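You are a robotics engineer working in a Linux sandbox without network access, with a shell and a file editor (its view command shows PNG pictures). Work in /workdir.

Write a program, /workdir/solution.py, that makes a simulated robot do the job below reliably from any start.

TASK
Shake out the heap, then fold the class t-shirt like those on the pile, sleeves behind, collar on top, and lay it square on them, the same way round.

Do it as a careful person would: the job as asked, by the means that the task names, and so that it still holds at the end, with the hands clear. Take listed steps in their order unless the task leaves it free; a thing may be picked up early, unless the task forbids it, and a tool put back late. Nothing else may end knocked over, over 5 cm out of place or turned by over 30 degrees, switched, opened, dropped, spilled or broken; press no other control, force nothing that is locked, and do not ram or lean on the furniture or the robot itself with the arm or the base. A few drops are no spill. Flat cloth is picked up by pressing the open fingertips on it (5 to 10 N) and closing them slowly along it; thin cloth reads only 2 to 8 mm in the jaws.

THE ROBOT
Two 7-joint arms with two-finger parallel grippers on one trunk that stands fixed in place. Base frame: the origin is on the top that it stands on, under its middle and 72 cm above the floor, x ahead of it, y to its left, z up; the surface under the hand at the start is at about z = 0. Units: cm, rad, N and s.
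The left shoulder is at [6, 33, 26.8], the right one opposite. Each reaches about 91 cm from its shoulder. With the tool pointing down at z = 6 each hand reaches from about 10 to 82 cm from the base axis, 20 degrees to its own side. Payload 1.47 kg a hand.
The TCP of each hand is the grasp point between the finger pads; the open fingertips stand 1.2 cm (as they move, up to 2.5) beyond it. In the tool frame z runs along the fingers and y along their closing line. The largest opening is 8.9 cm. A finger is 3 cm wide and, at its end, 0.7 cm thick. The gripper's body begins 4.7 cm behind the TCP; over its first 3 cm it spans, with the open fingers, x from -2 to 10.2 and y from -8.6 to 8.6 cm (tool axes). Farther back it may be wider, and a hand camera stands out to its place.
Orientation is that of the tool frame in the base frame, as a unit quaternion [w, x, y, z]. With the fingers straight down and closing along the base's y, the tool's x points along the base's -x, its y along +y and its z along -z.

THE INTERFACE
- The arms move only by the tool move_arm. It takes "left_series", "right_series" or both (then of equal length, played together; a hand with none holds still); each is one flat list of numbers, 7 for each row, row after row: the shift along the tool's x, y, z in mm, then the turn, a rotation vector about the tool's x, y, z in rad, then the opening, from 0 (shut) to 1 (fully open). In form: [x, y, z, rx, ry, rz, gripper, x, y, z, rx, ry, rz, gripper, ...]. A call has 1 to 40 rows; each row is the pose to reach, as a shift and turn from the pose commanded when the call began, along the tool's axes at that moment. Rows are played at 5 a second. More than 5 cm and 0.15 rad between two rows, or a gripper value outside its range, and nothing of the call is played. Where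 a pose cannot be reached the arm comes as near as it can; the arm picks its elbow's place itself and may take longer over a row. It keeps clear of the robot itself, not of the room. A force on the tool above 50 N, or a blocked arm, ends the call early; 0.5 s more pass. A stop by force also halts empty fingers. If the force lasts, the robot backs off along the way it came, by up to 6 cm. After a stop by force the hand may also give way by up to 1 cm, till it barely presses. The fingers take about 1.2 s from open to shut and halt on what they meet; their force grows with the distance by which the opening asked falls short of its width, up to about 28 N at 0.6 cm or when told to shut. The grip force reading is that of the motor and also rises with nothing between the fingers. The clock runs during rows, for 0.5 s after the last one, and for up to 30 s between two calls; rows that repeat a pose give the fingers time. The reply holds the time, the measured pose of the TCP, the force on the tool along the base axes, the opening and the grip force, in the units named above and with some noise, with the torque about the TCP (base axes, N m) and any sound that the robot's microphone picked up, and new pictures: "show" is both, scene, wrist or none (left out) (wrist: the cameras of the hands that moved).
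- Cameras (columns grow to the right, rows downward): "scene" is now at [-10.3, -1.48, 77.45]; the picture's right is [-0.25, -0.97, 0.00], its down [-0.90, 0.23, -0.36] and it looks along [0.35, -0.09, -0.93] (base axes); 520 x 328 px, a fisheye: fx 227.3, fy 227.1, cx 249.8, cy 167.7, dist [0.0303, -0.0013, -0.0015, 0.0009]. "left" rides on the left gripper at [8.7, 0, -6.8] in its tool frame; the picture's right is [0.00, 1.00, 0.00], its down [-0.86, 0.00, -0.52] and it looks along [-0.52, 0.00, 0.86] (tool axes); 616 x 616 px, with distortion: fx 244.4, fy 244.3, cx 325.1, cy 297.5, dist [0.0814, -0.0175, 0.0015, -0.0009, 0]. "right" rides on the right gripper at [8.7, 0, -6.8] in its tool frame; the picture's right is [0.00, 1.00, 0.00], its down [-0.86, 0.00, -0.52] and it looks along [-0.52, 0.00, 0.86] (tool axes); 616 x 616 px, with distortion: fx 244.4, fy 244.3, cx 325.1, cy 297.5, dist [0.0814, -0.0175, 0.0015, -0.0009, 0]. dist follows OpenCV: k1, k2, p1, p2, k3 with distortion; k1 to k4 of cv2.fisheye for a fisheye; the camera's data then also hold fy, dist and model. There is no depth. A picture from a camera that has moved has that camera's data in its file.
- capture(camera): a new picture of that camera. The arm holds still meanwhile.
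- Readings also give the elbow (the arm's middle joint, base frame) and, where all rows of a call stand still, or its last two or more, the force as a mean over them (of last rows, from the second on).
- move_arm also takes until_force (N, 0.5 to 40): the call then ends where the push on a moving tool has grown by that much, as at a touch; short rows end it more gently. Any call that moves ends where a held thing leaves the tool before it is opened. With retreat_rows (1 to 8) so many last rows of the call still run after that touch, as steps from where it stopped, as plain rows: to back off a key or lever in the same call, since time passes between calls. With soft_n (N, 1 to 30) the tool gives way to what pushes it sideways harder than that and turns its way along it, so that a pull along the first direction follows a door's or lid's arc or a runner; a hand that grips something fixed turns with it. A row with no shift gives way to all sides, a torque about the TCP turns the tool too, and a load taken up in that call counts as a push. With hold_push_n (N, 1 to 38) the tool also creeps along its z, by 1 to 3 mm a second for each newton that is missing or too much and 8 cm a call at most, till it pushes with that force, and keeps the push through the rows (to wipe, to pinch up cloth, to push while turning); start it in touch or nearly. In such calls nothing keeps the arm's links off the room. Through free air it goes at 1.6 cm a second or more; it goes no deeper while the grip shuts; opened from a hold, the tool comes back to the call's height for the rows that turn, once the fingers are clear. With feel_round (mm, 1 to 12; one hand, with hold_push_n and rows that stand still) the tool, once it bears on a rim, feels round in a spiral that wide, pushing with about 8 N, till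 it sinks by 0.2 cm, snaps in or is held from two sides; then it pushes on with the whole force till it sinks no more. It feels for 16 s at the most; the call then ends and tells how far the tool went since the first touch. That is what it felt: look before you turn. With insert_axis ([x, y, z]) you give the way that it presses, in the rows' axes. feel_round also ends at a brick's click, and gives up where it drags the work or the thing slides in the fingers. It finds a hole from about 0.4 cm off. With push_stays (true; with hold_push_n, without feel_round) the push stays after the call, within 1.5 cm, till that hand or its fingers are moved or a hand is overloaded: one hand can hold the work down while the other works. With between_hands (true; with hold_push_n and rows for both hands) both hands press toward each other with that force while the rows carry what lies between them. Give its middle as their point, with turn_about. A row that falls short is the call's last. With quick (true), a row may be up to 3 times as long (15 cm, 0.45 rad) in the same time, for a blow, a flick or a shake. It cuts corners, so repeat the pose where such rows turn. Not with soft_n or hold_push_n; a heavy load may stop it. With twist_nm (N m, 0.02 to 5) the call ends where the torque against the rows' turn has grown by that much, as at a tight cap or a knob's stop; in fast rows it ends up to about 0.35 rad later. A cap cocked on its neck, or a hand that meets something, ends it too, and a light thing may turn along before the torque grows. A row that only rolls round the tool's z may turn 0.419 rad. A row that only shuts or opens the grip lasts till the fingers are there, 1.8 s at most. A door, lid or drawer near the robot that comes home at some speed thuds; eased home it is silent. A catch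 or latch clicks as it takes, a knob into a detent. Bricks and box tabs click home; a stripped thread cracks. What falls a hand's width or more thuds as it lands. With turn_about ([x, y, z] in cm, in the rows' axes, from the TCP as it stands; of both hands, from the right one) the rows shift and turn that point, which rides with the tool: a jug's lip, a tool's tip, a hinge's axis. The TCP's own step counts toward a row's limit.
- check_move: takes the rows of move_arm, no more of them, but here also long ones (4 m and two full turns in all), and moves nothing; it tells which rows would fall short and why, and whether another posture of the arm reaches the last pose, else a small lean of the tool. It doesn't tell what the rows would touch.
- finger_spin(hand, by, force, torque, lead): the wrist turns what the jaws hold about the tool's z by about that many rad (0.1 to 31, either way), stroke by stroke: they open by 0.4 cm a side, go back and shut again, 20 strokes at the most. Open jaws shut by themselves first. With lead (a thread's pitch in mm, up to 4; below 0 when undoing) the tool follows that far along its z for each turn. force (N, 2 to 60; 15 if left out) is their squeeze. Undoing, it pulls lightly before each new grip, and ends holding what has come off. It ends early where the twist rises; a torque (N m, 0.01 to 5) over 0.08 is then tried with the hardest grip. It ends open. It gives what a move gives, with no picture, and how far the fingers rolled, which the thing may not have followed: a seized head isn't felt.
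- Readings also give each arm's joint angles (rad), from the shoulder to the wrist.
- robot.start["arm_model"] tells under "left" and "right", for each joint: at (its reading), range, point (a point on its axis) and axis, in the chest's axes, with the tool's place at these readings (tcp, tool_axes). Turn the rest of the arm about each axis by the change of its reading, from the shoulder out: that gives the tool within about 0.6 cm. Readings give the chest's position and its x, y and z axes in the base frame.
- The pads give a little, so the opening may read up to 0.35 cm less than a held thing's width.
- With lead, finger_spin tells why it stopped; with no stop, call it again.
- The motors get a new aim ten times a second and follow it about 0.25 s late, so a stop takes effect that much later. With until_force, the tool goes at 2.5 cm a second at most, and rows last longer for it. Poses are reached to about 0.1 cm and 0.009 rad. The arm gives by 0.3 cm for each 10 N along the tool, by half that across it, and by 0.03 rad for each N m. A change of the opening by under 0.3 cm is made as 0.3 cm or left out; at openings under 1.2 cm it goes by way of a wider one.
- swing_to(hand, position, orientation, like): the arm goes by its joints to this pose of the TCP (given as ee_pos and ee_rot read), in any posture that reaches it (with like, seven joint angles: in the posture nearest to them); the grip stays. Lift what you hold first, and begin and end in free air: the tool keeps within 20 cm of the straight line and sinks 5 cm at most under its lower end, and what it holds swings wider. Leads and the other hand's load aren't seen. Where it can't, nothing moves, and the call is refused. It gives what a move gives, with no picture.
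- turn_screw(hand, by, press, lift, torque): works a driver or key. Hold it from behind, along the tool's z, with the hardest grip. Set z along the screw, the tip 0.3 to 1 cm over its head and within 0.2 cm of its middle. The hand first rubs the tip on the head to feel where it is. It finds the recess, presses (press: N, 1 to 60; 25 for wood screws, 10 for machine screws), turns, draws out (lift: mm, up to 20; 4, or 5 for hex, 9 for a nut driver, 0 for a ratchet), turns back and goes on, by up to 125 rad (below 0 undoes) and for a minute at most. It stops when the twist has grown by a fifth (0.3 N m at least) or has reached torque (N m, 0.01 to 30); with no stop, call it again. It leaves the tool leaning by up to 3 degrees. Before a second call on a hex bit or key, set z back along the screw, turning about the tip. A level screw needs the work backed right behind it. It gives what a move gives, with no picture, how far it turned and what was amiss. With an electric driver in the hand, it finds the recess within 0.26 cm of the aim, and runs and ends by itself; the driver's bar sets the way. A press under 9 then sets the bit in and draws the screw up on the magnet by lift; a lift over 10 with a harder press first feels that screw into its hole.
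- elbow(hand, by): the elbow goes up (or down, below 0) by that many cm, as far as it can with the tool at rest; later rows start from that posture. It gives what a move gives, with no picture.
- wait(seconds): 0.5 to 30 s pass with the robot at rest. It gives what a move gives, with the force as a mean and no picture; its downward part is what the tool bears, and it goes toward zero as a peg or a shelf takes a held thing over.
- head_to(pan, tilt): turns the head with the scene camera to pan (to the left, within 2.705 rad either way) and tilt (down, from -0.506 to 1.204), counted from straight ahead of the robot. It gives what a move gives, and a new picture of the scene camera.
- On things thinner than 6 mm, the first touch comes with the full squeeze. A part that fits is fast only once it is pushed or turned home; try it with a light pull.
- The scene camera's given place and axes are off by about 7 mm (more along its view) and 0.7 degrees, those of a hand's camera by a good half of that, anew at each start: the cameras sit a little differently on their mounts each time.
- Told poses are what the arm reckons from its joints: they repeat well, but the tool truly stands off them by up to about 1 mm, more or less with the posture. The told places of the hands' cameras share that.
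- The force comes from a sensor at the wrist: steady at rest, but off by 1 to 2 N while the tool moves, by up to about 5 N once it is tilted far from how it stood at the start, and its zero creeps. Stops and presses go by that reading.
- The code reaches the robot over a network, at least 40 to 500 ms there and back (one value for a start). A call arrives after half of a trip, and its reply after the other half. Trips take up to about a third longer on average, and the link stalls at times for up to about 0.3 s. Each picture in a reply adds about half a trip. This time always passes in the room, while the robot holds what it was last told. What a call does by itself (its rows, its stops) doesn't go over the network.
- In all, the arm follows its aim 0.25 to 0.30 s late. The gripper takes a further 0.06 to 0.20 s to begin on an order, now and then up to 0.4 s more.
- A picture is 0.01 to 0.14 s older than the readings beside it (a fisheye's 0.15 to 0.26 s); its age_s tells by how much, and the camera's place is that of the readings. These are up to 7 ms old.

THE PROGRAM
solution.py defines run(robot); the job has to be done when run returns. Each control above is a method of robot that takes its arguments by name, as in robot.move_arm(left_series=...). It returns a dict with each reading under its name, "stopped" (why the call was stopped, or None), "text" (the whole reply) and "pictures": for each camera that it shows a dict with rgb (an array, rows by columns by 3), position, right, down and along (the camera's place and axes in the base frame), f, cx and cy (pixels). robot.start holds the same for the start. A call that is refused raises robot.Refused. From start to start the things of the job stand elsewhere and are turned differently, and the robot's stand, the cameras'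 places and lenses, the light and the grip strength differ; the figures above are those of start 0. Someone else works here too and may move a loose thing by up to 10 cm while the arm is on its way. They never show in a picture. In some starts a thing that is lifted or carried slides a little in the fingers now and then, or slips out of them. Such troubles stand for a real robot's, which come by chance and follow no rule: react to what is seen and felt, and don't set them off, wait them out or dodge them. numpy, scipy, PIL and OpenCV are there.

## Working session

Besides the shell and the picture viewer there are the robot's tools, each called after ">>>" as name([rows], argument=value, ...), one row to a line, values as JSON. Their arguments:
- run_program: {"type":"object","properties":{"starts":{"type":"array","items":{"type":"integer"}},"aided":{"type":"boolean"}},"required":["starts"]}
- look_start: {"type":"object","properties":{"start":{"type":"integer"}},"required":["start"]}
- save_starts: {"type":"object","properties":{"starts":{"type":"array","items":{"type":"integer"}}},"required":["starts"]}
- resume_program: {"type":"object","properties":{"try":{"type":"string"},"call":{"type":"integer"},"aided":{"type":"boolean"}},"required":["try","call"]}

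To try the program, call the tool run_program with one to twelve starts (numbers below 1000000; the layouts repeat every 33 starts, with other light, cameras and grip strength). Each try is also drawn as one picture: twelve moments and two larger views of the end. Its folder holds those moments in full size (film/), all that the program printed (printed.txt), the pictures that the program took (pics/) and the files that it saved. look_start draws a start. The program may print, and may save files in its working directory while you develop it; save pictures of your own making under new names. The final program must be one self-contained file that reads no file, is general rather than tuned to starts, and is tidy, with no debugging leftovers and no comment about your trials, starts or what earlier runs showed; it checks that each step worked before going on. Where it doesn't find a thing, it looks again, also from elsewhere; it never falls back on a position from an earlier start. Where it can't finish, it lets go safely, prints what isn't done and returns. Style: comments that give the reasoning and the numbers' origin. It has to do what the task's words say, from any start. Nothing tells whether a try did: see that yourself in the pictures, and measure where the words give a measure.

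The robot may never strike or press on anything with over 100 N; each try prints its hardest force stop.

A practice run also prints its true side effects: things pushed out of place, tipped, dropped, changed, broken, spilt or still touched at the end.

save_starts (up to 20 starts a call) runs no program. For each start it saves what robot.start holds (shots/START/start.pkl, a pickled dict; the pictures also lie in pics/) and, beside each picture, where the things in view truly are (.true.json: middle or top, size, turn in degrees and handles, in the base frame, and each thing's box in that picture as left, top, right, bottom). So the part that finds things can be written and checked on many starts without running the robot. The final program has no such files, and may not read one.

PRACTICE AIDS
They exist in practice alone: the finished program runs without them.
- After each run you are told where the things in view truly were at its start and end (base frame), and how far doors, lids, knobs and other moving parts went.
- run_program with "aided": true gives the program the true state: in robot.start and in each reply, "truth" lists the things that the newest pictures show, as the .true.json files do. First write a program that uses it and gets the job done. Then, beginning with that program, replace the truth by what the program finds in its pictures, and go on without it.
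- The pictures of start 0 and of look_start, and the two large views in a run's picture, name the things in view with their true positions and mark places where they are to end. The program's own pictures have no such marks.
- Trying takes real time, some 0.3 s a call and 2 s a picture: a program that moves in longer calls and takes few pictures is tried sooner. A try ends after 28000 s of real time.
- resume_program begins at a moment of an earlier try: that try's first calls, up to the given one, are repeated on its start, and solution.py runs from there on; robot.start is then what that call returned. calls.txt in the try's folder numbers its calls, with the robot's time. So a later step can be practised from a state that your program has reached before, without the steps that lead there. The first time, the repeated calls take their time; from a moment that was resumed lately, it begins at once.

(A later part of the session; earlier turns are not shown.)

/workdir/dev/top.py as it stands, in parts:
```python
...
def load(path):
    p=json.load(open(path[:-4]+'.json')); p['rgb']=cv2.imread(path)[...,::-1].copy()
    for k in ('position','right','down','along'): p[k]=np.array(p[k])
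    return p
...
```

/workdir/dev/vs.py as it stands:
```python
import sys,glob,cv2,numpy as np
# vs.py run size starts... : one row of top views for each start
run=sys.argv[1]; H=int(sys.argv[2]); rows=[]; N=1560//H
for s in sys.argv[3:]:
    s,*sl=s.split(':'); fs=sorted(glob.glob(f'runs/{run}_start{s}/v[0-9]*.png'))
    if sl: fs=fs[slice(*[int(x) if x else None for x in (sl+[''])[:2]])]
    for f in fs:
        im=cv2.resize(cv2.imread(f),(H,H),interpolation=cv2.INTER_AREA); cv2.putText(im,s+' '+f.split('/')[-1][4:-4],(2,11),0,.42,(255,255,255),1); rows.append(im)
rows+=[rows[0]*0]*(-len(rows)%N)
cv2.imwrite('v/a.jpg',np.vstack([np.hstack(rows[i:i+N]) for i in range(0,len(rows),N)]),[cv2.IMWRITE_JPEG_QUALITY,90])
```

```bash
cd /workdir && cat > dev/lg.sh <<'E'
# lg.sh run starts...: the lines of the log that are not calls, and the calls that stopped
r=$1; shift
for s in "$@"; do echo "== $s: $(sed -e 's/ q[-0-9.,]*//g' runs/${r}_start$s/log.txt | grep -v 'truth look\|^final\|Traceback\|File \|\^\^\|^\[\]' | awk '/^[0-9]+ \[/{n=$1; if ($0 ~ /stopped|short|blocked/ && $0 !~ /as much as was asked/) print substr($0,1,260); next} {print "@" n " " substr($0,1,150)}' | tr -s ' ' | tr '\n' ';')"; done
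E
bash dev/lg.sh 010 1 3 4 5 9 12 13 15 6 8 34 35; python3 dev/vs.py 010 260 3:-6 4:-6 5:-6 15:-6 34:-6
```

```text
== 1: @20 pile -26.7,-18.0 -47.5 21.5,17.6,4.8 variant 0 0 /workdir/runs/010_start1;@54 room spread -0.2;@67 room spread -0.4;@75 room lay_by_hem 0.6;@91 laid 10.8,-9.1 -151.0 width 28.9 top 36.2 span -20.7,15.5 area 990.6875 print 0.0;@91 FLAT;@91 two hands, cost 0.0;@103 room fold_over -0.1;@103 two hands, cost 0.0;@117 strip 38.9,24.9;@117 room fold_over -0.2;@117 two hands, cost 0.0;124 [1863 t=287.6] follow<travel L 22.5,-14.2,2.7 w0.24 F0 R 35.8,-17.3,4.0 w4.0 F2 stopped in row 4 (right hand): the force on the tool passed its limit at 50 N (the readings are from after the stop); the commanded pose is now the me ;@124 try: f(robot);@124 fold_over(j, [(edge.place([a0 + 1.5, b]), edge.place([e, b])) for b in bs],uarters, lean, span, edge.place([20, 0]), land=2.0);@124 j.pinch({h: w[0] for h, w in o.items()}, span, inward); j.move(**{h: w[1:] for h, w in o.items()}, step=3); j.let_go(*HANDS, span=span); return;@124 self.travel(**{h:but(p=q.p + 0.3 * UP, opening=span) for h, in poses.items()});@124 try: _travel(self, height, **goals);@124 self.follow({h: best[h] + [goals[h]] for h in goals});@124 raise Setback(self.now["stopped"] or "a hand fell short of where it was sent");@124 <run_path>.Setback: stopped in row 4 (right hand): the force on the tool passed its limit at 50 N (the readings are from after the stop); the commande;@124 ;
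== 3: @21 pile -20.1,-16.3 -68.6 21.9,17.9,4.8 variant 1 1 /workdir/runs/010_start3;@59 room spread -0.3;60 [731 t=139.6] move<spread L -5.0,17.0,24.1 w0.32 F-0 R 26.1,19.1,15.3 w0.0 F0 stopped in row 4 (right hand): the held thing left the tool; the commanded pose is now the measured one ;@60 SETBACK the cloth is not in the right hand;@69 room lay_by_hem 0.7;@88 laid 8.4,5.2 147.3 width 30.9 top 35.0 span -17.8,22.7 area 1011.75 print 0.0;@88 room lay_by_hem -0.6;@103 laid 40.1,0.2 0.8 width 33.0 top 37.7 span -18.0,20.4 area 1120.3125 print 0.0;@103 FLAT;@103 two hands, cost 0.0;@113 room fold_over 0.6;@113 two hands, cost 0.0;@126 strip 40.9,23.6;@126 two hands, cost 1.6;@140 PACKET 23.4,22.0;@140 room carry 0.3;@158 [{'name': 'teal class t-shirt', 'centre': [-22.1, -10.4, 8.6], 'corners': [[-11.6, -4.5, 11.1], [-29.3, -5.5, 8.5], [-28.2, -20.2, 7.3], [-16.5, -21.0;
== 4: @21 pile -18.0,-13.7 -24.4 21.4,17.8,6.5 variant 2 0 /workdir/runs/010_start4;@57 room spread 0.3;@105 SETBACK the hem does not come out straight;@133 room spread 0.5;@145 room lay_by_hem -0.3;@159 laid 7.9,-1.5 -177.8 width 31.1 top 33.0 span -17.5,20.7 area 939.6875 print 0.0;@175 laid 39.9,0.5 1.1 width 31.3 top 42.1 span -21.5,20.8 area 1357.5625 print 0.0;@175 FLAT;@175 two hands, cost 1.6;@188 room fold_over 0.4;@188 two hands, cost 1.6;@205 strip 43.7,18.8;@205 two hands, cost 2.8;211 [2578 t=491.5] move<fold_over L 14.6,-7.3,5.2 w0.2 F-0 R 24.5,-17.6,4.6 w0.28 F0 left hand out of reach, approached as far as the arm can: row 20 (row 20: the arm would meet the other arm; short by 1.6 cm and 0.017 rad);@215 PACKET 22.0,19.2;@228 [{'name': 'teal class t-shirt', 'centre': [-16.6, -15.2, 7.7], 'corners': [[-4.3, -10.8, 5.8], [-22.6, -3.2, 7.4], [-25.4, -21.9, 6.6], [-12.3, -28.5,;
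== 5: @20 pile -20.5,-14.1 -71.6 21.7,17.7,5.1 variant 3 1 /workdir/runs/010_start5;@77 room lay_by_hem -0.8;@94 laid 40.5,-0.1 3.1 width 30.8 top 40.6 span -19.3,23.3 area 1270.6875 print 0.0;@94 FLAT;@94 one hand, cost 0.0;@102 room fold_over 0.4;@102 one hand, cost 0.0;@113 one hand, cost 0.0;@118 room fold_over 0.0;@118 one hand, cost 0.0;@135 strip 43.9,21.5;@135 room fold_over -1.5;@135 one hand, cost 0.0;@146 PACKET 21.7,21.3;@159 [{'name': 'teal class t-shirt', 'centre': [-23.6, -8.5, 8.7], 'corners': [[-14.3, -7.2, 8.8], [-26.1, -1.7, 9.3], [-33.3, -10.6, 9.7], [-16.5, -17.7, ;
== 9: @23 pile -20.2,-7.3 -39.4 21.3,18.3,5.4 variant 0 1 /workdir/runs/010_start9;@36 room draw_out 0.6;37 [275 t=83.5] follow<travel L 29.6,37.8,46.1 w2.97 F0 R 16.7,15.8,19.0 w0.24 F-0 right hand out of reach, approached as far as the arm can: row 4 (row 4: the arm would meet the other arm; short by 2.3 cm and 0.0 rad);@37 SETBACK a hand fell short of where it was sent;38 [291 t=85.1] move<let_go L 29.6,37.8,46.1 w2.97 F-0 R 16.7,15.9,19.2 w3.05 F-1 right hand out of reach, approached as far as the arm can: row 2 (row 2: the arm would meet the other arm; short by 2.9 cm and 0.0 rad);@38 if not hem or lays > 2: view = j.open_out(view); hem = j.find_hem(view.points); lays = 0;@38 self.take_diagonal(view);@38 self.draw_out(hand, DROP);@38 self.travel(height=DRAW[0, 1] + 6, **{hand: poses[0].but(p=at_height(places[0], DRAW[0, 1] + 2))});@38 try: _travel(self, height, **goals);@38 self.follow({h: best[h] + [goals[h]] for h in goals});@38 raise Setback(self.now["stopped"] or "a hand fell short of where it was sent");@38 <run_path>.Setback: a hand fell short of where it was sent;@38 ;@38 During handling of the above exception, another exception occurred:;@38 ;@38 try: f(robot);@38 if j.holding: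 j.let_go(*j.holding, rise=3);@38 self.move(**ways);@38 raise Setback(f"the {hand} hand fell short of where it was sent");@38 <run_path>.Setback: the right hand fell short of where it was sent;@38 ;
== 12: @19 pile -18.9,-10.8 -14.0 21.9,18.1,5.0 variant 1 0 /workdir/runs/010_start12;@55 room spread 0.2;@83 room lay_by_hem 0.0;@98 laid 39.6,0.7 -1.6 width 30.9 top 36.3 span -20.8,24.0 area 1212.75 print 0.0;@98 FLAT;@98 room fold_over 0.6;@98 two hands, cost 1.6;@107 goals {'left': ('9.2,-6.2,3.1', '-0.8')};@107 way -0.6,0.1,-2.3 2 5 {'left': ('9.2,-6.2,10.0', '-0.8'), 'right': ('23.8,19.5,2.7', '0.8')};@107 way -0.6,0.1,-5.6 6 11 {'left': ('9.2,-6.2,19.3', '-0.8'), 'right': ('23.8,19.5,2.7', '0.8')};@107 way -0.6,0.1,-6.3 7 15 {'left': ('9.2,-6.2,32.0', '-0.8'), 'right': ('23.8,19.5,2.7', '0.8')};@107 way -0.6,0.1,-3.4 9 17 {'left': ('8.0,9.0,28.3', '-0.8'), 'right': ('23.8,19.5,2.7', '0.8')};@107 way -0.6,0.1,-6.3 7 15 {'left': ('9.2,-6.2,32.0', '-0.8'), 'right': ('23.8,19.5,2.7', '0.8')};@107 way -0.6,0.1,-3.4 9 17 {'left': ('8.0,9.0,28.3', '-0.8'), 'right': ('23.8,19.5,2.7', '0.8')};@107 way -0.6,0.1,-3.0 15 19 {'left': ('9.0,-3.1,13.1', '-0.8'), 'right': ('23.8,19.5,2.7', '0.8')};@107 way -0.6,0.1,-6.3 7 15 {'left': ('9.2,-6.2,32.0', '-0.8'), 'right': ('23.8,19.5,2.7', '0.8')};@107 way -0.6,0.1,-3.0 15 19 {'left': ('9.0,-3.1,13.1', '-0.8'), 'right': ('23.8,19.5,2.7', '0.8')};@107 way -0.6,0.1,-7.4 7 19 {'left': ('7.8,-6.4,39.1', '-0.8'), 'right': ('23.8,19.5,2.7', '0.8')};@107 way -0.6,0.1,-3.4 15 23 {'left': ('8.0,9.0,28.3', '-0.8'), 'right': ('23.8,19.5,2.7', '0.8')};@107 way -0.6,0.1,-7.4 7 19 {'left': ('7.8,-6.4,39.1', '-0.8'), 'right': ('23.8,19.5,2.7', '0.8')};@107 way -0.6,0.1,-3.4 15 23 {'left': ('8.0,9.0,28.3', '-0.8'), 'right': ('23.8,19.5,2.7', '0.8')};@107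 way -0.6,0.1,-3.0 21 25 {'left': ('9.0,-3.1,13.1', '-0.8'), 'right': ('23.8,19.5,2.7', '0.8')};@107 way -0.6,0.1,-7.4 7 19 {'left': ('7.8,-6.4,39.1', '-0.8'), 'right': ('23.8,19.5,2.7', '0.8')};@107 way -0.6,0.1,-3.0 21 25 {'left': ('9.0,-3.1,13.1', '-0.8'), 'right': ('23.8,19.5,2.7', '0.8')};@107 try: f(robot);@107 fold_over(j, [(edge.place([a, b]), edge.place([a, s * (2 * W + take) - b])), (edge.place([2.2, s * b0]), edge.place([2.2, s * (2 * W + take - b0)];@107 j.pinch({h: w[0] for h, w in o.items()}, span, inward); j.move(**{h: w[1:] for h, w in o.items()}, step=3); j.let_go(*HANDS, span=span); return;@107 self.travel(**{h:but(p=q.p + 0.3 * UP, opening=span) for h, in poses.items()});@107 try: _travel(self, height, **goals);@107 raise Setback("there is no room for the hands to pass");@107 <run_path>.Setback: there is no room for the hands to pass;@107 ;
== 13: @20 pile -21.6,-9.3 -33.3 21.7,18.1,5.8 variant 2 1 /workdir/runs/010_start13;@32 room draw_out 0.4;@55 room spread 0.5;@83 room lay_by_hem -0.8;@98 laid 39.0,-0.1 -1.8 width 30.3 top 38.0 span -22.3,20.6 area 1224.9375 print 0.0;@98 FLAT;@98 room fold_over -0.9;@98 one hand, cost 0.0;@103 room fold_over -0.9;@103 one hand, cost 0.0;@115 room fold_over 0.4;@115 two hands, cost 0.0;@128 strip 39.5,23.6;@128 room fold_over 0.4;@128 two hands, cost 1.6;136 [2021 t=342.5] move<fold_over L 36.0,9.8,6.1 w0.4 F-0 R 43.7,-2.2,8.6 w0.25 F-0 right hand out of reach, approached as far as the arm can: row 17 (row 17: joint 1 at its end (1 is at the shoulder); short by 2.7 cm and 0.052 rad);@136 try: f(robot);@136 fold_over(j, [(edge.place([a0 + 1.5, b]), edge.place([e, b])) for b in bs],uarters, lean, span, edge.place([20, 0]), land=2.0);@136 j.pinch({h: w[0] for h, w in o.items()}, span, inward); j.move(**{h: w[1:] for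 h, w in o.items()}, step=3); j.let_go(*HANDS, span=span); return;@136 raise Setback(f"the {hand} hand fell short of where it was sent");@136 <run_path>.Setback: the left hand fell short of where it was sent;@136 ;
== 15: @20 pile -15.8,-10.1 -49.8 21.6,17.8,5.2 variant 3 0 /workdir/runs/010_start15;@30 room draw_out 0.5;@80 room lay_by_hem 0.4;@94 laid 39.9,-1.0 -1.3 width 30.4 top 40.3 span -21.2,20.2 area 1291.4375 print 0.0;@94 FLAT;@94 one hand, cost 0.0;@104 room fold_over -0.6;@104 one hand, cost 1.6;@119 room fold_over -0.5;@119 one hand, cost 0.0;@124 one hand, cost 0.0;@138 strip 42.0,21.2;@138 one hand, cost 0.0;145 [1825 t=311.6] follow<travel L 15.2,-17.2,9.9 w2.96 F0 R 29.5,-37.8,46.0 w2.96 F-0 left hand out of reach, approached as far as the arm can: row 1 (row 1: the arm would meet the other arm; short by 3.4 cm and 0.0 rad);@145 try: f(robot);@145 fold_over(j, [(edge.place([a0 + 1.5, b]), edge.place([e, b])) for b in bs],uarters, lean, span, edge.place([20, 0]), land=2.0);@145 j.pinch({h: way[0]}, span, inward); j.move(**{h: way[1:]}, step=3); j.let_go(h, span=span);@145 self.travel(**{h:but(p=q.p + 0.3 * UP, opening=span) for h, in poses.items()});@145 try: _travel(self, height, **goals);@145 self.follow({h: best[h] + [goals[h]] for h in goals});@145 raise Setback(self.now["stopped"] or "a hand fell short of where it was sent");@145 <run_path>.Setback: a hand fell short of where it was sent;@145 ;
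== 6: @21 pile -24.7,-9.8 -29.7 21.6,17.8,5.4 variant 0 0 /workdir/runs/010_start6;@28 room draw_out 0.2;@70 room lay_by_hem 0.5;@85 laid 25.5,18.3 79.6 width 28.8 top 40.6 span -15.9,19.9 area 1168.8125 print 20.875;@85 room lay_by_hem -2.2;@97 laid 41.1,1.2 0.4 width 30.3 top 36.5 span -21.9,19.8 area 1156.6875 print 0.0;@97 FLAT;@97 room fold_over 0.6;@97 two hands, cost 0.0;@109 room fold_over -1.6;@109 room fold_over -0.5;@109 one hand, cost 1.6;@115 room fold_over -0.8;@115 one hand, cost 0.0;@123 try: f(robot);@123 fold_over(j, [(edge.place([a, b]), edge.place([a, s * (2 * W + take) - b])), (edge.place([2.2, s * b0]), edge.place([2.2, s * (2 * W + take - b0)];@123 j.pinch({h: way[0]}, span, inward); j.move(**{h: way[1:]}, step=3); j.let_go(h, span=span);@123 self.check_grips();@123 raise Setback(f"the cloth is not in the {' and '.join(sorted(lost))} hand");@123 <run_path>.Setback: the cloth is not in the left hand;@123 ;
== 8: @22 pile -22.3,-9.5 -12.5 21.4,17.8,6.0 variant 1 1 /workdir/runs/010_start8;25 [88 t=53.4] follow<travel L 29.5,37.7,46.0 w2.99 F0 R 7.1,11.9,26.4 w2.95 F-0 right hand out of reach, approached as far as the arm can: row 15 (row 15: the arm would meet the other arm; short by 1.6 cm and 0.0 rad);@31 room draw_out 0.4;@56 room spread -1.0;@67 room take_corners -1.4;@75 room draw_out 0.4;@100 room spread -0.9;@116 room spread 0.6;121 [1930 t=292.3] move<spread L 2.0,-3.0,30.0 w0.47 F0 R 36.2,-25.1,30.3 w0.29 F-1 stopped in row 7 (right hand): the arm was blocked (forearm on something outside); the commanded pose is now the measured one ;@121 SETBACK stopped in row 7 (right hand): the arm was blocked (forearm on something outside); the commanded pose is now the measured one;@148 room spread -1.0;161 [2352 t=398.8] follow<travel L 11.9,-13.9,24.4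 w2.95 F0 R 29.6,-37.7,46.1 w2.99 F-0 left hand out of reach, approached as far as the arm can: row 7 (row 7: the arm would meet the other arm; short by 2.4 cm and 0.07 rad);@161 SETBACK a hand fell short of where it was sent;@162 try: f(robot);@162 if not hem or lays > 2: view = j.open_out(view); hem = j.find_hem(view.points); lays = 0;@162 self.take_diagonal(view);@162 hand = self.take_corner(ends, view.points.mean(0), inset=2.5, span=4.0);@162 self.pinch({hand: pose}, span, inward);@162 self.travel(**{h:but(p=q.p + 0.3 * UP, opening=span) for h, in poses.items()});@162 try: _travel(self, height, **goals);@162 for rows in self.ways_to(goals, height):;@162 part = self.rows_through({h: routes[h] for h in group});@162 count = int(np.ceil(count - 0.02));@162 ValueError: cannot convert float NaN to integer;@162 ;
== 34: @22 pile -26.4,-18.1 -48.0 21.5,17.6,5.1 variant 2 0 /workdir/runs/010_start34;@51 room spread 0.6;@82 laid 39.7,0.6 -0.9 width 29.6 top 41.9 span -19.8,19.9 area 1299.5625 print 0.0;@82 FLAT;@82 two hands, cost 0.0;@96 room fold_over 0.4;@96 two hands, cost 0.0;105 [1680 t=269.0] move<let_go L 21.0,-23.5,10.7 w2.96 F-0 R 38.8,2.0,11.9 w3.0 F-1 left hand out of reach, approached as far as the arm can: row 7 (row 7: the arm would meet the other arm; short by 1.0 cm and 0.087 rad);106 [1687 t=271.5] follow<travel L 21.0,-23.5,10.6 w2.96 F-0 R 30.4,-9.2,35.9 w3.04 F0 right hand out of reach, approached as far as the arm can: row 8 (row 8: the arm would meet the other arm; short by 0.3 cm and 0.0 rad);@106 try: f(robot);@106 j.look(area);@106 view = _look(self, *a, **k);@106 pic = self.photograph(hand, pose);@106 self.travel(**{hand: pose});@106 try: _travel(self, height, **goals);@106 self.follow({h: best[h] + [goals[h]] for h in goals});@106 raise Setback(self.now["stopped"]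 or "a hand fell short of where it was sent");@106 <run_path>.Setback: a hand fell short of where it was sent;@106 ;
== 35: @9 pile 30.2,-10.4 -125.5 21.5,17.5,5.7 variant 3 1 /workdir/runs/010_start35;@20 room draw_out 0.8;29 [412 t=79.4] move<draw_out L 29.5,37.7,46.0 w2.96 F-0 R -2.7,-14.7,10.3 w0.64 F-0 right hand out of reach, approached as far as the arm can: row 14 (row 14: the arm would meet the robot's body; short by 3.0 cm and 0.0 rad);@29 SETBACK the right hand fell short of where it was sent;@34 room lay_by_hem -11.1;@34 SETBACK there is no room to lift the shirt by its hem;@39 room lay_by_hem -11.1;@39 SETBACK there is no room to lift the shirt by its hem;@44 room lay_by_hem -11.1;@44 SETBACK there is no room to lift the shirt by its hem;@49 room lay_by_hem -11.1;@49 SETBACK there is no room to lift the shirt by its hem;@54 room lay_by_hem -11.1;@54 SETBACK there is no room to lift the shirt by its hem;
```

View /workdir/v/a.jpg

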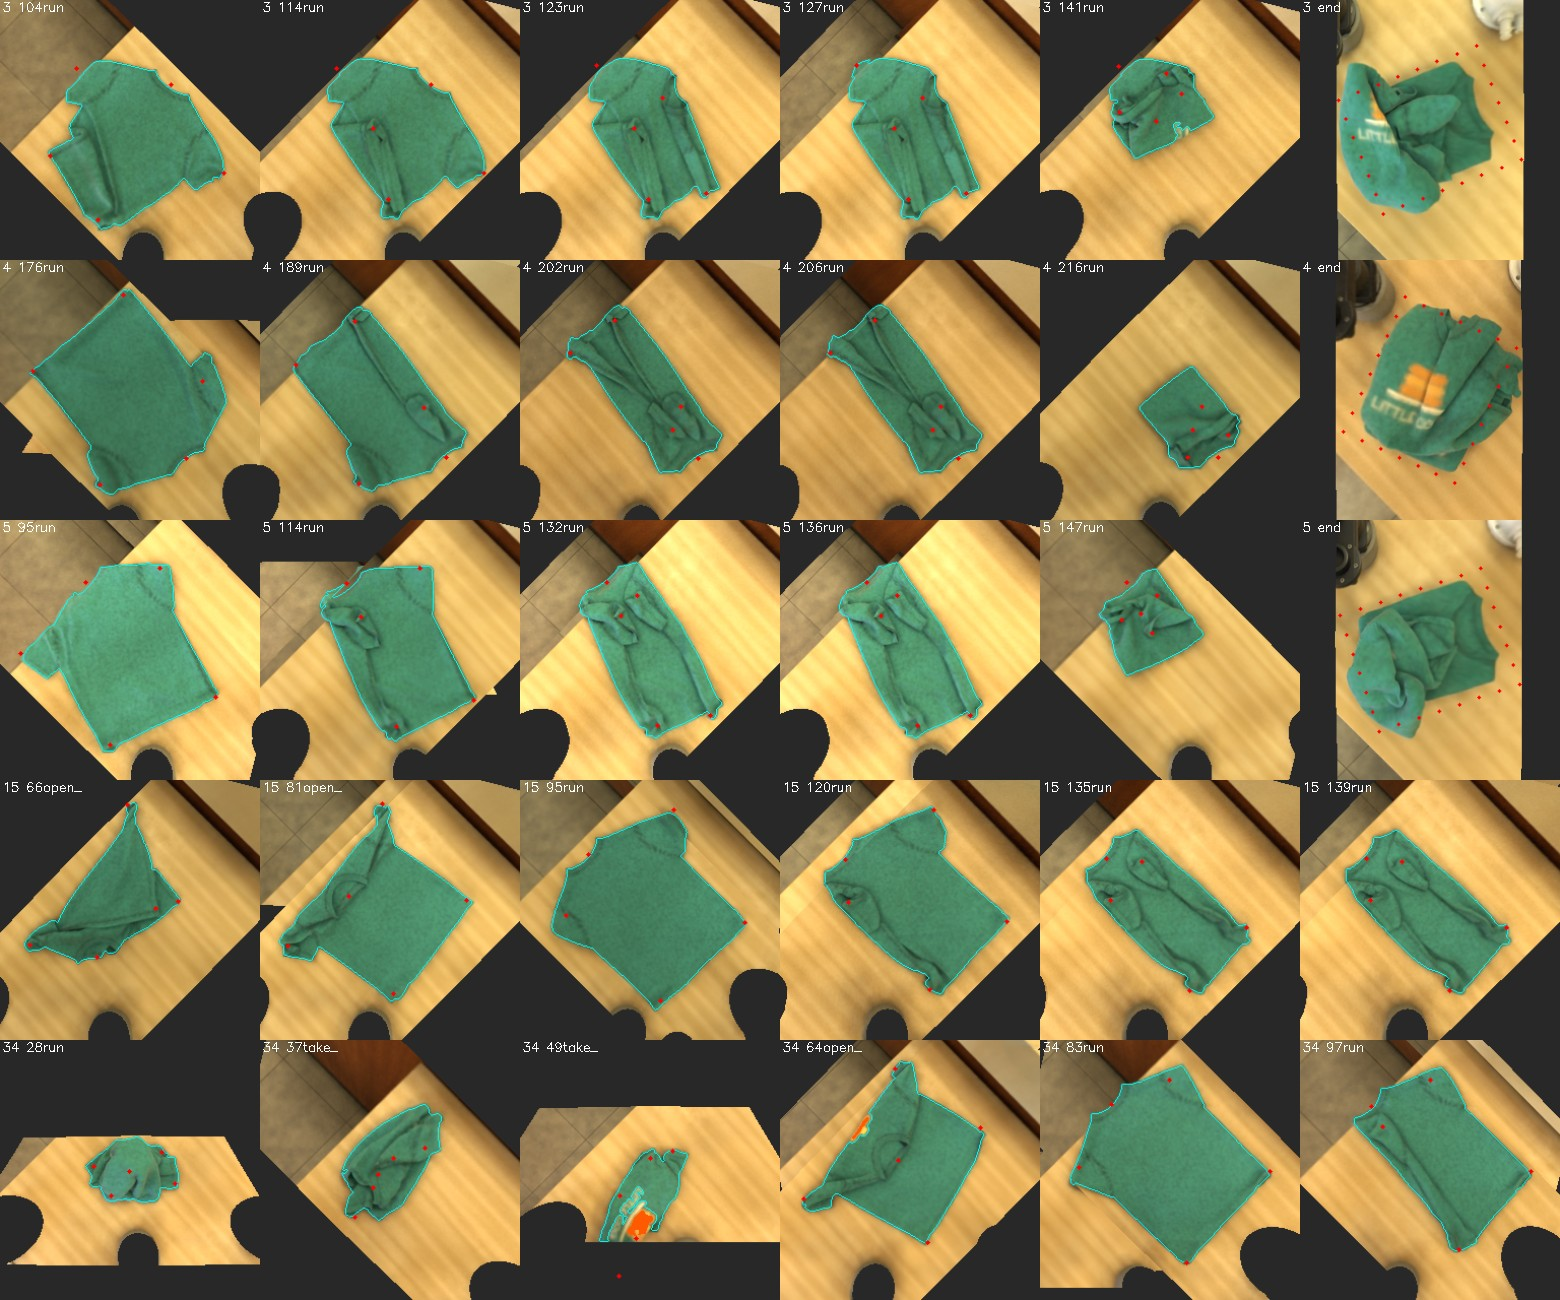

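```bash
cd /workdir && ls runs/010_start4/pics | grep png | tail -14 | tr '\n' ' '; sed -e 's/ q[-0-9.,]*//g' runs/010_start4/log.txt | tail -22 | cut -c1-400; ls runs/010_start4/film runs/010_start5/pics | grep png | tail -22 | tr '\n' ' '
```

```text
209_left.png 213_right.png 226_left.png 228_left.png 240_right.png 242_right.png 244_right.png 246_right.png 257_left.png 263_scene.png 266_scene.png 267_right.png 267_scene.png 270_right.png 209 [2540 t=483.4] follow<travel L 42.4,15.7,3.1 w3.0 F2 R 51.5,5.2,3.2 w3.05 F3  
210 [2556 t=486.8] pinch<fold_over L 42.7,15.6,3.0 w0.2 F7 R 51.6,5.2,3.0 w0.28 F6  
211 [2578 t=491.5] move<fold_over L 14.6,-7.3,5.2 w0.2 F-0 R 24.5,-17.6,4.6 w0.28 F0  left hand out of reach, approached as far as the arm can: row 20 (row 20: the arm would meet the other arm; short by 1.6 cm and 0.017 rad)
212 [2587 t=494.1] move<let_go L 14.6,-7.3,14.3 w3.0 F-0 R 24.6,-17.7,13.6 w2.95 F-0  
213 [2590 t=497.2] follow<travel L 30.5,-4.0,35.9 w3.0 F-0 R 29.5,-37.9,45.9 w2.95 F-1  
214 [2591 t=498.8] straighten<follow L 30.5,-4.0,35.9 w3.0 F-0 R 29.5,-37.9,45.8 w2.95 F-0  
215 [2592 t=500.7] straighten<follow L 30.5,-4.0,35.9 w3.0 F-0 R 29.6,-38.0,45.8 w2.95 F-0  
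   truth look own [[15.9, -6.4, 4.2], [21.4, -16.4, 2.1], [28.5, -9.9, 0.9], [22.8, -7.6, 2.6]] neck [16.0, -14.0, 0.2] open 0.27 top 6.3
PACKET 22.0,19.2
217 [2595 t=503.3] follow<travel L 35.8,28.1,42.9 w3.0 F-0 R 37.0,-14.4,21.1 w2.95 F-0  
218 [2596 t=505.0] straighten<follow L 35.7,28.0,42.9 w3.0 F-0 R 37.0,-14.4,21.1 w2.95 F-0  
219 [2596 t=506.6] straighten<follow L 35.7,27.9,42.9 w3.0 F-0 R 37.0,-14.4,21.1 w2.95 F-0  
220 [2600 t=508.6] follow<travel L 29.6,37.8,46.0 w3.0 F-0 R 32.7,-1.4,3.3 w3.0 F3  
221 [2633 t=516.0] pinch<carry L 29.6,37.8,45.9 w3.0 F-0 R 32.8,-1.3,3.3 w0.85 F7  
222 [2645 t=518.6] move<carry L 29.6,37.8,45.9 w3.0 F-0 R 19.6,-12.5,33.7 w0.4 F-1  
223 [2656 t=521.9] follow<travel L 29.6,37.8,45.9 w3.0 F-0 R 0.4,-13.3,38.1 w0.35 F-1  
224 [2664 t=524.1] follow<travel L 29.6,37.8,45.9 w3.0 F-0 R -6.0,-19.1,35.1 w0.35 F-0  
225 [2671 t=526.8] carry<run L 29.6,37.8,45.9 w3.0 F-0 R -6.0,-19.1,35.1 w0.35 F-1  
226 [2689 t=530.0] move<carry L 29.6,37.8,45.9 w3.0 F0 R -27.5,-9.3,10.2 w0.35 F0  
227 [2695 t=532.2] move<let_go L 29.6,37.8,45.9 w3.0 F-0 R -27.5,-9.4,19.3 w2.95 F-0  
228 [2696 t=533.6] follow<travel L 29.6,37.8,45.9 w3.0 F-0 R -18.0,-10.6,29.0 w2.95 F-1  
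[{'name': 'teal class t-shirt', 'centre': [-16.6, -15.2, 7.7], 'corners': [[-4.3, -10.8, 5.8], [-22.6, -3.2, 7.4], [-25.4, -21.9, 6.6], [-12.3, -28.5, 2.0]], 'top_z': 10.3, 'own_corners': [[-11.0, -10.8, 6.6], [-16.1, -23.6, 7.3], [-12.3, -28.5, 2.0], [-14.7, -14.9, 7.9]], 'lies_open': 0.29, 'neck': [-7.0, -19.5, 5.8]}]
031_right.png 043_right.png 046_right.png 063_right.png 079_left.png 081_left.png 097_left.png 100_left.png 117_left.png 119_left.png 137_right.png 141_left.png 160_left.png 162_left.png 164_left.png 166_left.png 179_right.png 182_scene.png 187_scene.png 188_right.png 188_scene.png 192_right.png 
```

```bash
cd /workdir && python3 - <<'E'
import cv2,numpy as np
d='runs/010_start4/pics/'
def c(f,x0,y0,x1,y1,W=520,H=400):
    im=cv2.imread(f)[y0:y1,x0:x1]; im=cv2.resize(im,(W,H),interpolation=cv2.INTER_CUBIC); return np.clip((im/255.)**.8*290,0,255).astype('u1')
r1=[c(d+'246_right.png',120,30,510,330),c(d+'257_left.png',170,70,470,300),c(d+'263_scene.png',130,40,390,240)]
r2=[c(d+'266_scene.png',130,40,390,240),c(d+'267_right.png',120,60,510,360),c(d+'270_right.png',120,30,510,330)]
cv2.imwrite('v/a.jpg',np.vstack([np.hstack(r1),np.hstack(r2)]))
E
```

```text
(no output)
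```

View /workdir/v/a.jpg

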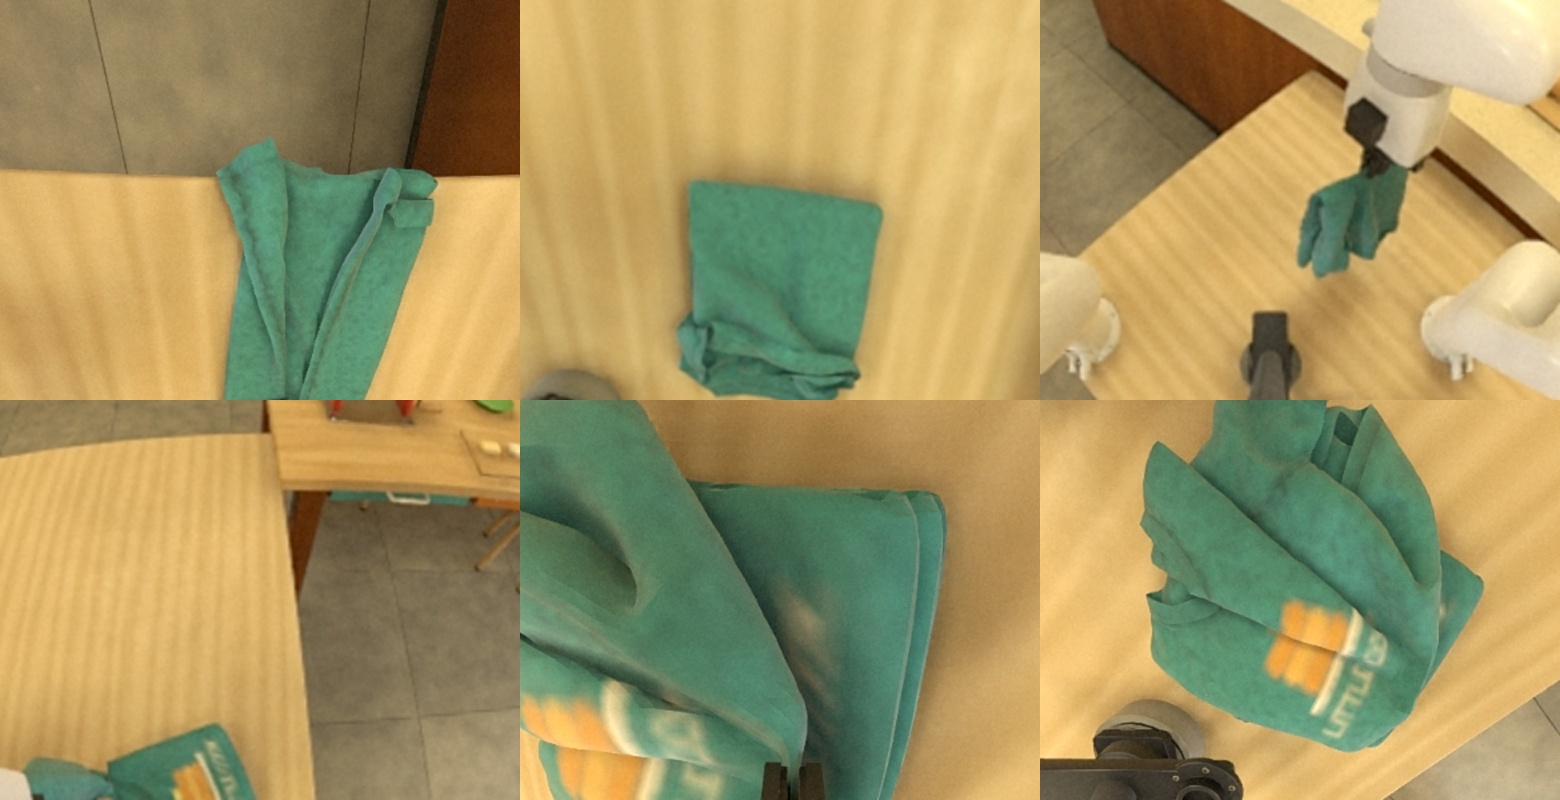

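```bash
cd /workdir && ls runs/010_start3/pics | grep png | tail -6 | tr '\n' ' '; grep -A14 PACKET runs/010_start5/log.txt | sed -e 's/ q[-0-9.,]*//g' | cut -c1-130; python3 - <<'E'
import cv2,numpy as np,glob
def c(f,W=390,H=300):
    im=cv2.imread(f); im=im[40:240,130:390] if 'scene' in f else im[30:360,110:540]
    im=cv2.resize(im,(W,H),interpolation=cv2.INTER_CUBIC); return np.clip((im/255.)**.8*290,0,255).astype('u1')
rows=[]
for s in (3,5):
    f=sorted(glob.glob(f'runs/010_start{s}/pics/*.png'))[-6:]; rows.append(np.hstack([c(f[i]) for i in (0,1,3,5)]))
cv2.imwrite('v/a.jpg',np.vstack(rows))
E
```

```text
172_left.png 179_scene.png 185_scene.png 186_right.png 186_scene.png 191_right.png PACKET 21.7,21.3
148 [2085 t=330.0] follow<travel L 29.6,37.8,46.0 w3.0 F-0 R 28.1,7.0,3.1 w6.0 F0  
149 [2117 t=334.2] pinch<carry L 29.6,37.8,46.0 w3.0 F-0 R 28.2,7.2,3.0 w0.72 F7  
150 [2133 t=336.6] move<carry L 29.6,37.8,46.0 w3.0 F0 R 41.7,14.1,33.0 w0.68 F-1  
151 [2152 t=339.7] follow<travel L 29.6,37.8,46.0 w3.0 F0 R 1.6,-12.7,38.0 w0.68 F-0  
152 [2162 t=341.1] follow<travel L 29.6,37.8,46.0 w3.0 F0 R -12.4,-23.0,37.9 w0.68 F-0  
153 [2172 t=342.8] straighten<follow L 29.6,37.8,46.0 w3.0 F0 R -12.3,-23.0,38.0 w0.68 F-0  
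154 [2180 t=344.2] follow<travel L 29.6,37.8,46.0 w3.0 F0 R -16.3,-26.6,34.6 w0.68 F-0  
155 [2194 t=346.9] carry<run L 29.6,37.8,46.0 w3.0 F0 R -16.3,-26.6,34.6 w0.68 F-0  
156 [2220 t=349.9] move<carry L 29.6,37.8,46.0 w3.0 F0 R -23.2,-6.3,11.2 w0.68 F14  
157 [2253 t=353.8] carry<run L 29.6,37.8,46.0 w3.0 F-0 R -23.0,-6.3,11.4 w6.43 F1  
158 [2265 t=355.8] move<let_go L 29.6,37.8,46.0 w3.0 F0 R -23.1,-6.2,20.3 w6.48 F0  
159 [2267 t=357.3] follow<travel L 29.6,37.8,46.0 w3.0 F-0 R -20.6,-17.2,28.9 w3.0 F0  
[{'name': 'teal class t-shirt', 'centre': [-23.6, -8.5, 8.7], 'corners': [[-14.3, -7.2, 8.8], [-26.1, -1.7, 9.3], [-33.3, -10.6, 9
```

View /workdir/v/a.jpg

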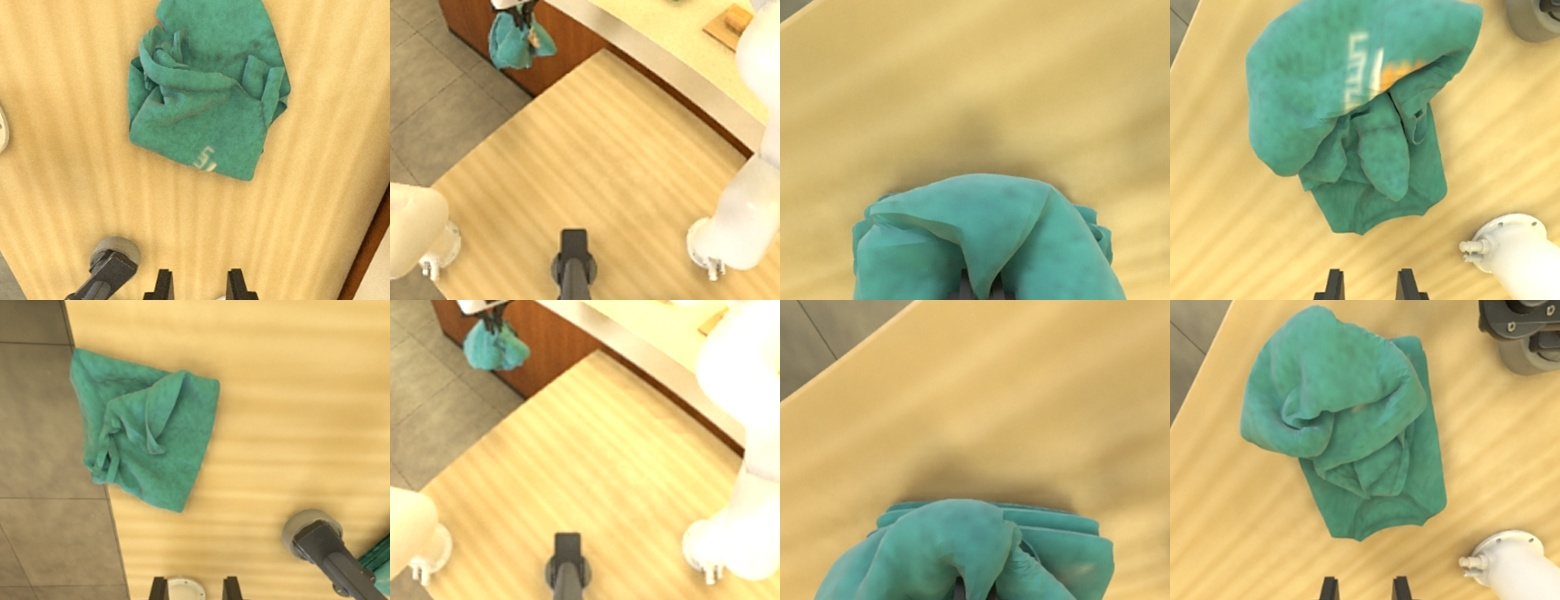

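```bash
cd /workdir && grep -l -i "check_move" runs/*/calls.txt | head -5; grep -h -i -A3 "check" runs/00[1-6]*/log.txt runs/00[1-6]*/printed.txt 2>/dev/null | cut -c1-500 | head -20; cat dev/kin.py | head -40; python3 - <<'E'
import pickle
d=pickle.load(open('/workdir/shots/0/start.pkl','rb'))
for h in ('left','right'):
    for k,v in d['arm_model'][h].items(): print(h,k,v)
E
```

```text
runs/007_start0/calls.txt
runs/007_start1/calls.txt
import numpy as np, pickle
from base0 import *
class Arm:
    def __init__(s,m,chest=(0,0,26.8)):
        s.at=np.array(m['at']); s.lim=np.array(m['range']); s.pt=np.array(m['point'])+chest
        s.ax=np.array([unit(a) for a in m['axis']]); s.tcp=np.array(m['tcp'])+chest; s.R=np.array(m['tool_axes']).T
    def fk(s,q):
        R=np.eye(3); t=np.zeros(3); P=[];A=[]
        for p,a,d in zip(s.pt,s.ax,np.asarray(q)-s.at):
            P.append(R@p+t); A.append(R@a)
            K=np.array([[0,-a[2],a[1]],[a[2],0,-a[0]],[-a[1],a[0],0]])
            r=np.eye(3)+np.sin(d)*K+(1-np.cos(d))*K@K
            t=t+R@(p-r@p); R=R@r
        return R@s.tcp+t,R@s.R,np.array(P),np.array(A)
    def ik(s,p,R,q,it=60):
        q=np.array(q,float)
        for i in range(it):
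            t,r,P,A=s.fk(q)
            e=np.r_[(p-t)/30,Rot.from_matrix(R@r.T).as_rotvec()]
            if np.linalg.norm(e)<1e-3: break
            J=np.r_[np.cross(A,t-P).T/30,A.T]
            dq=J.T@np.linalg.solve(J@J.T+1e-3*np.eye(6),e)
            dq*=min(1,0.3/np.abs(dq).max())
            q=np.clip(q+dq,s.lim[:,0],s.lim[:,1])
        return q,np.linalg.norm(e)
d=pickle.load(open('/workdir/shots/1/start.pkl','rb'))
arms={h:Arm(d['arm_model'][h]) for h in ('left','right')}
if __name__=='__main__':
    np.set_printoptions(precision=2,suppress=True)
    for h in arms:
        t,r,P,A=arms[h].fk(np.zeros(7)); print(h,t,'\n',r,'\n',np.c_[P,A])
        print(arms[h].lim.T)
    print(arms['right'].fk([0.764, 0.11, 0.335, 2.546, -0.072, 0.494, -1.981])[:2])
    print(arms['left'].fk([1.194, -0.529, -1.712, 2.304, 0.866, 1.89, -2.234])[:2])
left at [0.91647, -0.0754, 0.04677, 1.71217, 0.00297, 1.5043, -2.178]
left range [[-3.05433, 3.05433], [-2.02458, 2.05949], [-3.05433, 3.05433], [-0.05236, 3.15905], [-3.05433, 3.05433], [-1.65806, 3.10669], [-3.05433, 3.05433]]
left point [[6.0, 33.0, 0.0], [6.0, 33.0, 0.0], [4.66, 34.75, 29.22], [7.64, 30.45, 29.62], [27.44, 1.97, 35.09], [27.44, 1.97, 35.09], [31.79, -4.27, 25.4]]
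left axis [[0.0, 0.0, -1.0], [0.7934, 0.6087, 0.0], [0.0459, -0.0598, -0.9972], [0.8209, 0.5711, 0.0035], [-0.57, 0.819, 0.0659], [0.8208, 0.5712, 0.0006], [-0.0008, 0.0002, 1.0]]
left slides [False, False, False, False, False, False, False]
left tcp [31.8, -4.27, 10.42]
left tool_axes [[-1.0, -0.0009, -0.0008], [-0.0009, 1.0, -0.0002], [0.0008, -0.0002, -1.0]]
right at [-0.96185, -0.4777, 0.28309, 2.16979, 0.12985, 1.43361, 2.41484]
right range [[-3.05433, 3.05433], [-2.02458, 2.05949], [-3.05433, 3.05433], [-0.05236, 3.15905], [-3.05433, 3.05433], [-1.65806, 3.10669], [-3.05433, 3.05433]]
right point [[6.0, -33.0, 0.0], [6.0, -33.0, 0.0], [-1.7, -21.95, 26.02], [2.06, -24.79, 28.34], [28.87, -47.28, 31.29], [28.87, -47.28, 31.29], [34.55, -52.33, 21.59]]
right axis [[0.0, 0.0, 1.0], [0.8202, 0.572, 0.0], [-0.2629, 0.377, 0.8881], [0.6456, 0.7528, -0.1284], [0.7404, -0.6582, -0.1363], [0.6644, 0.7474, -0.0001], [0.0003, -0.0005, -1.0]]
right slides [False, False, False, False, False, False, False]
right tcp [34.56, -52.34, 6.61]
right tool_axes [[-1.0, -0.0001, -0.0003], [-0.0001, 1.0, -0.0005], [0.0003, -0.0005, -1.0]]
```

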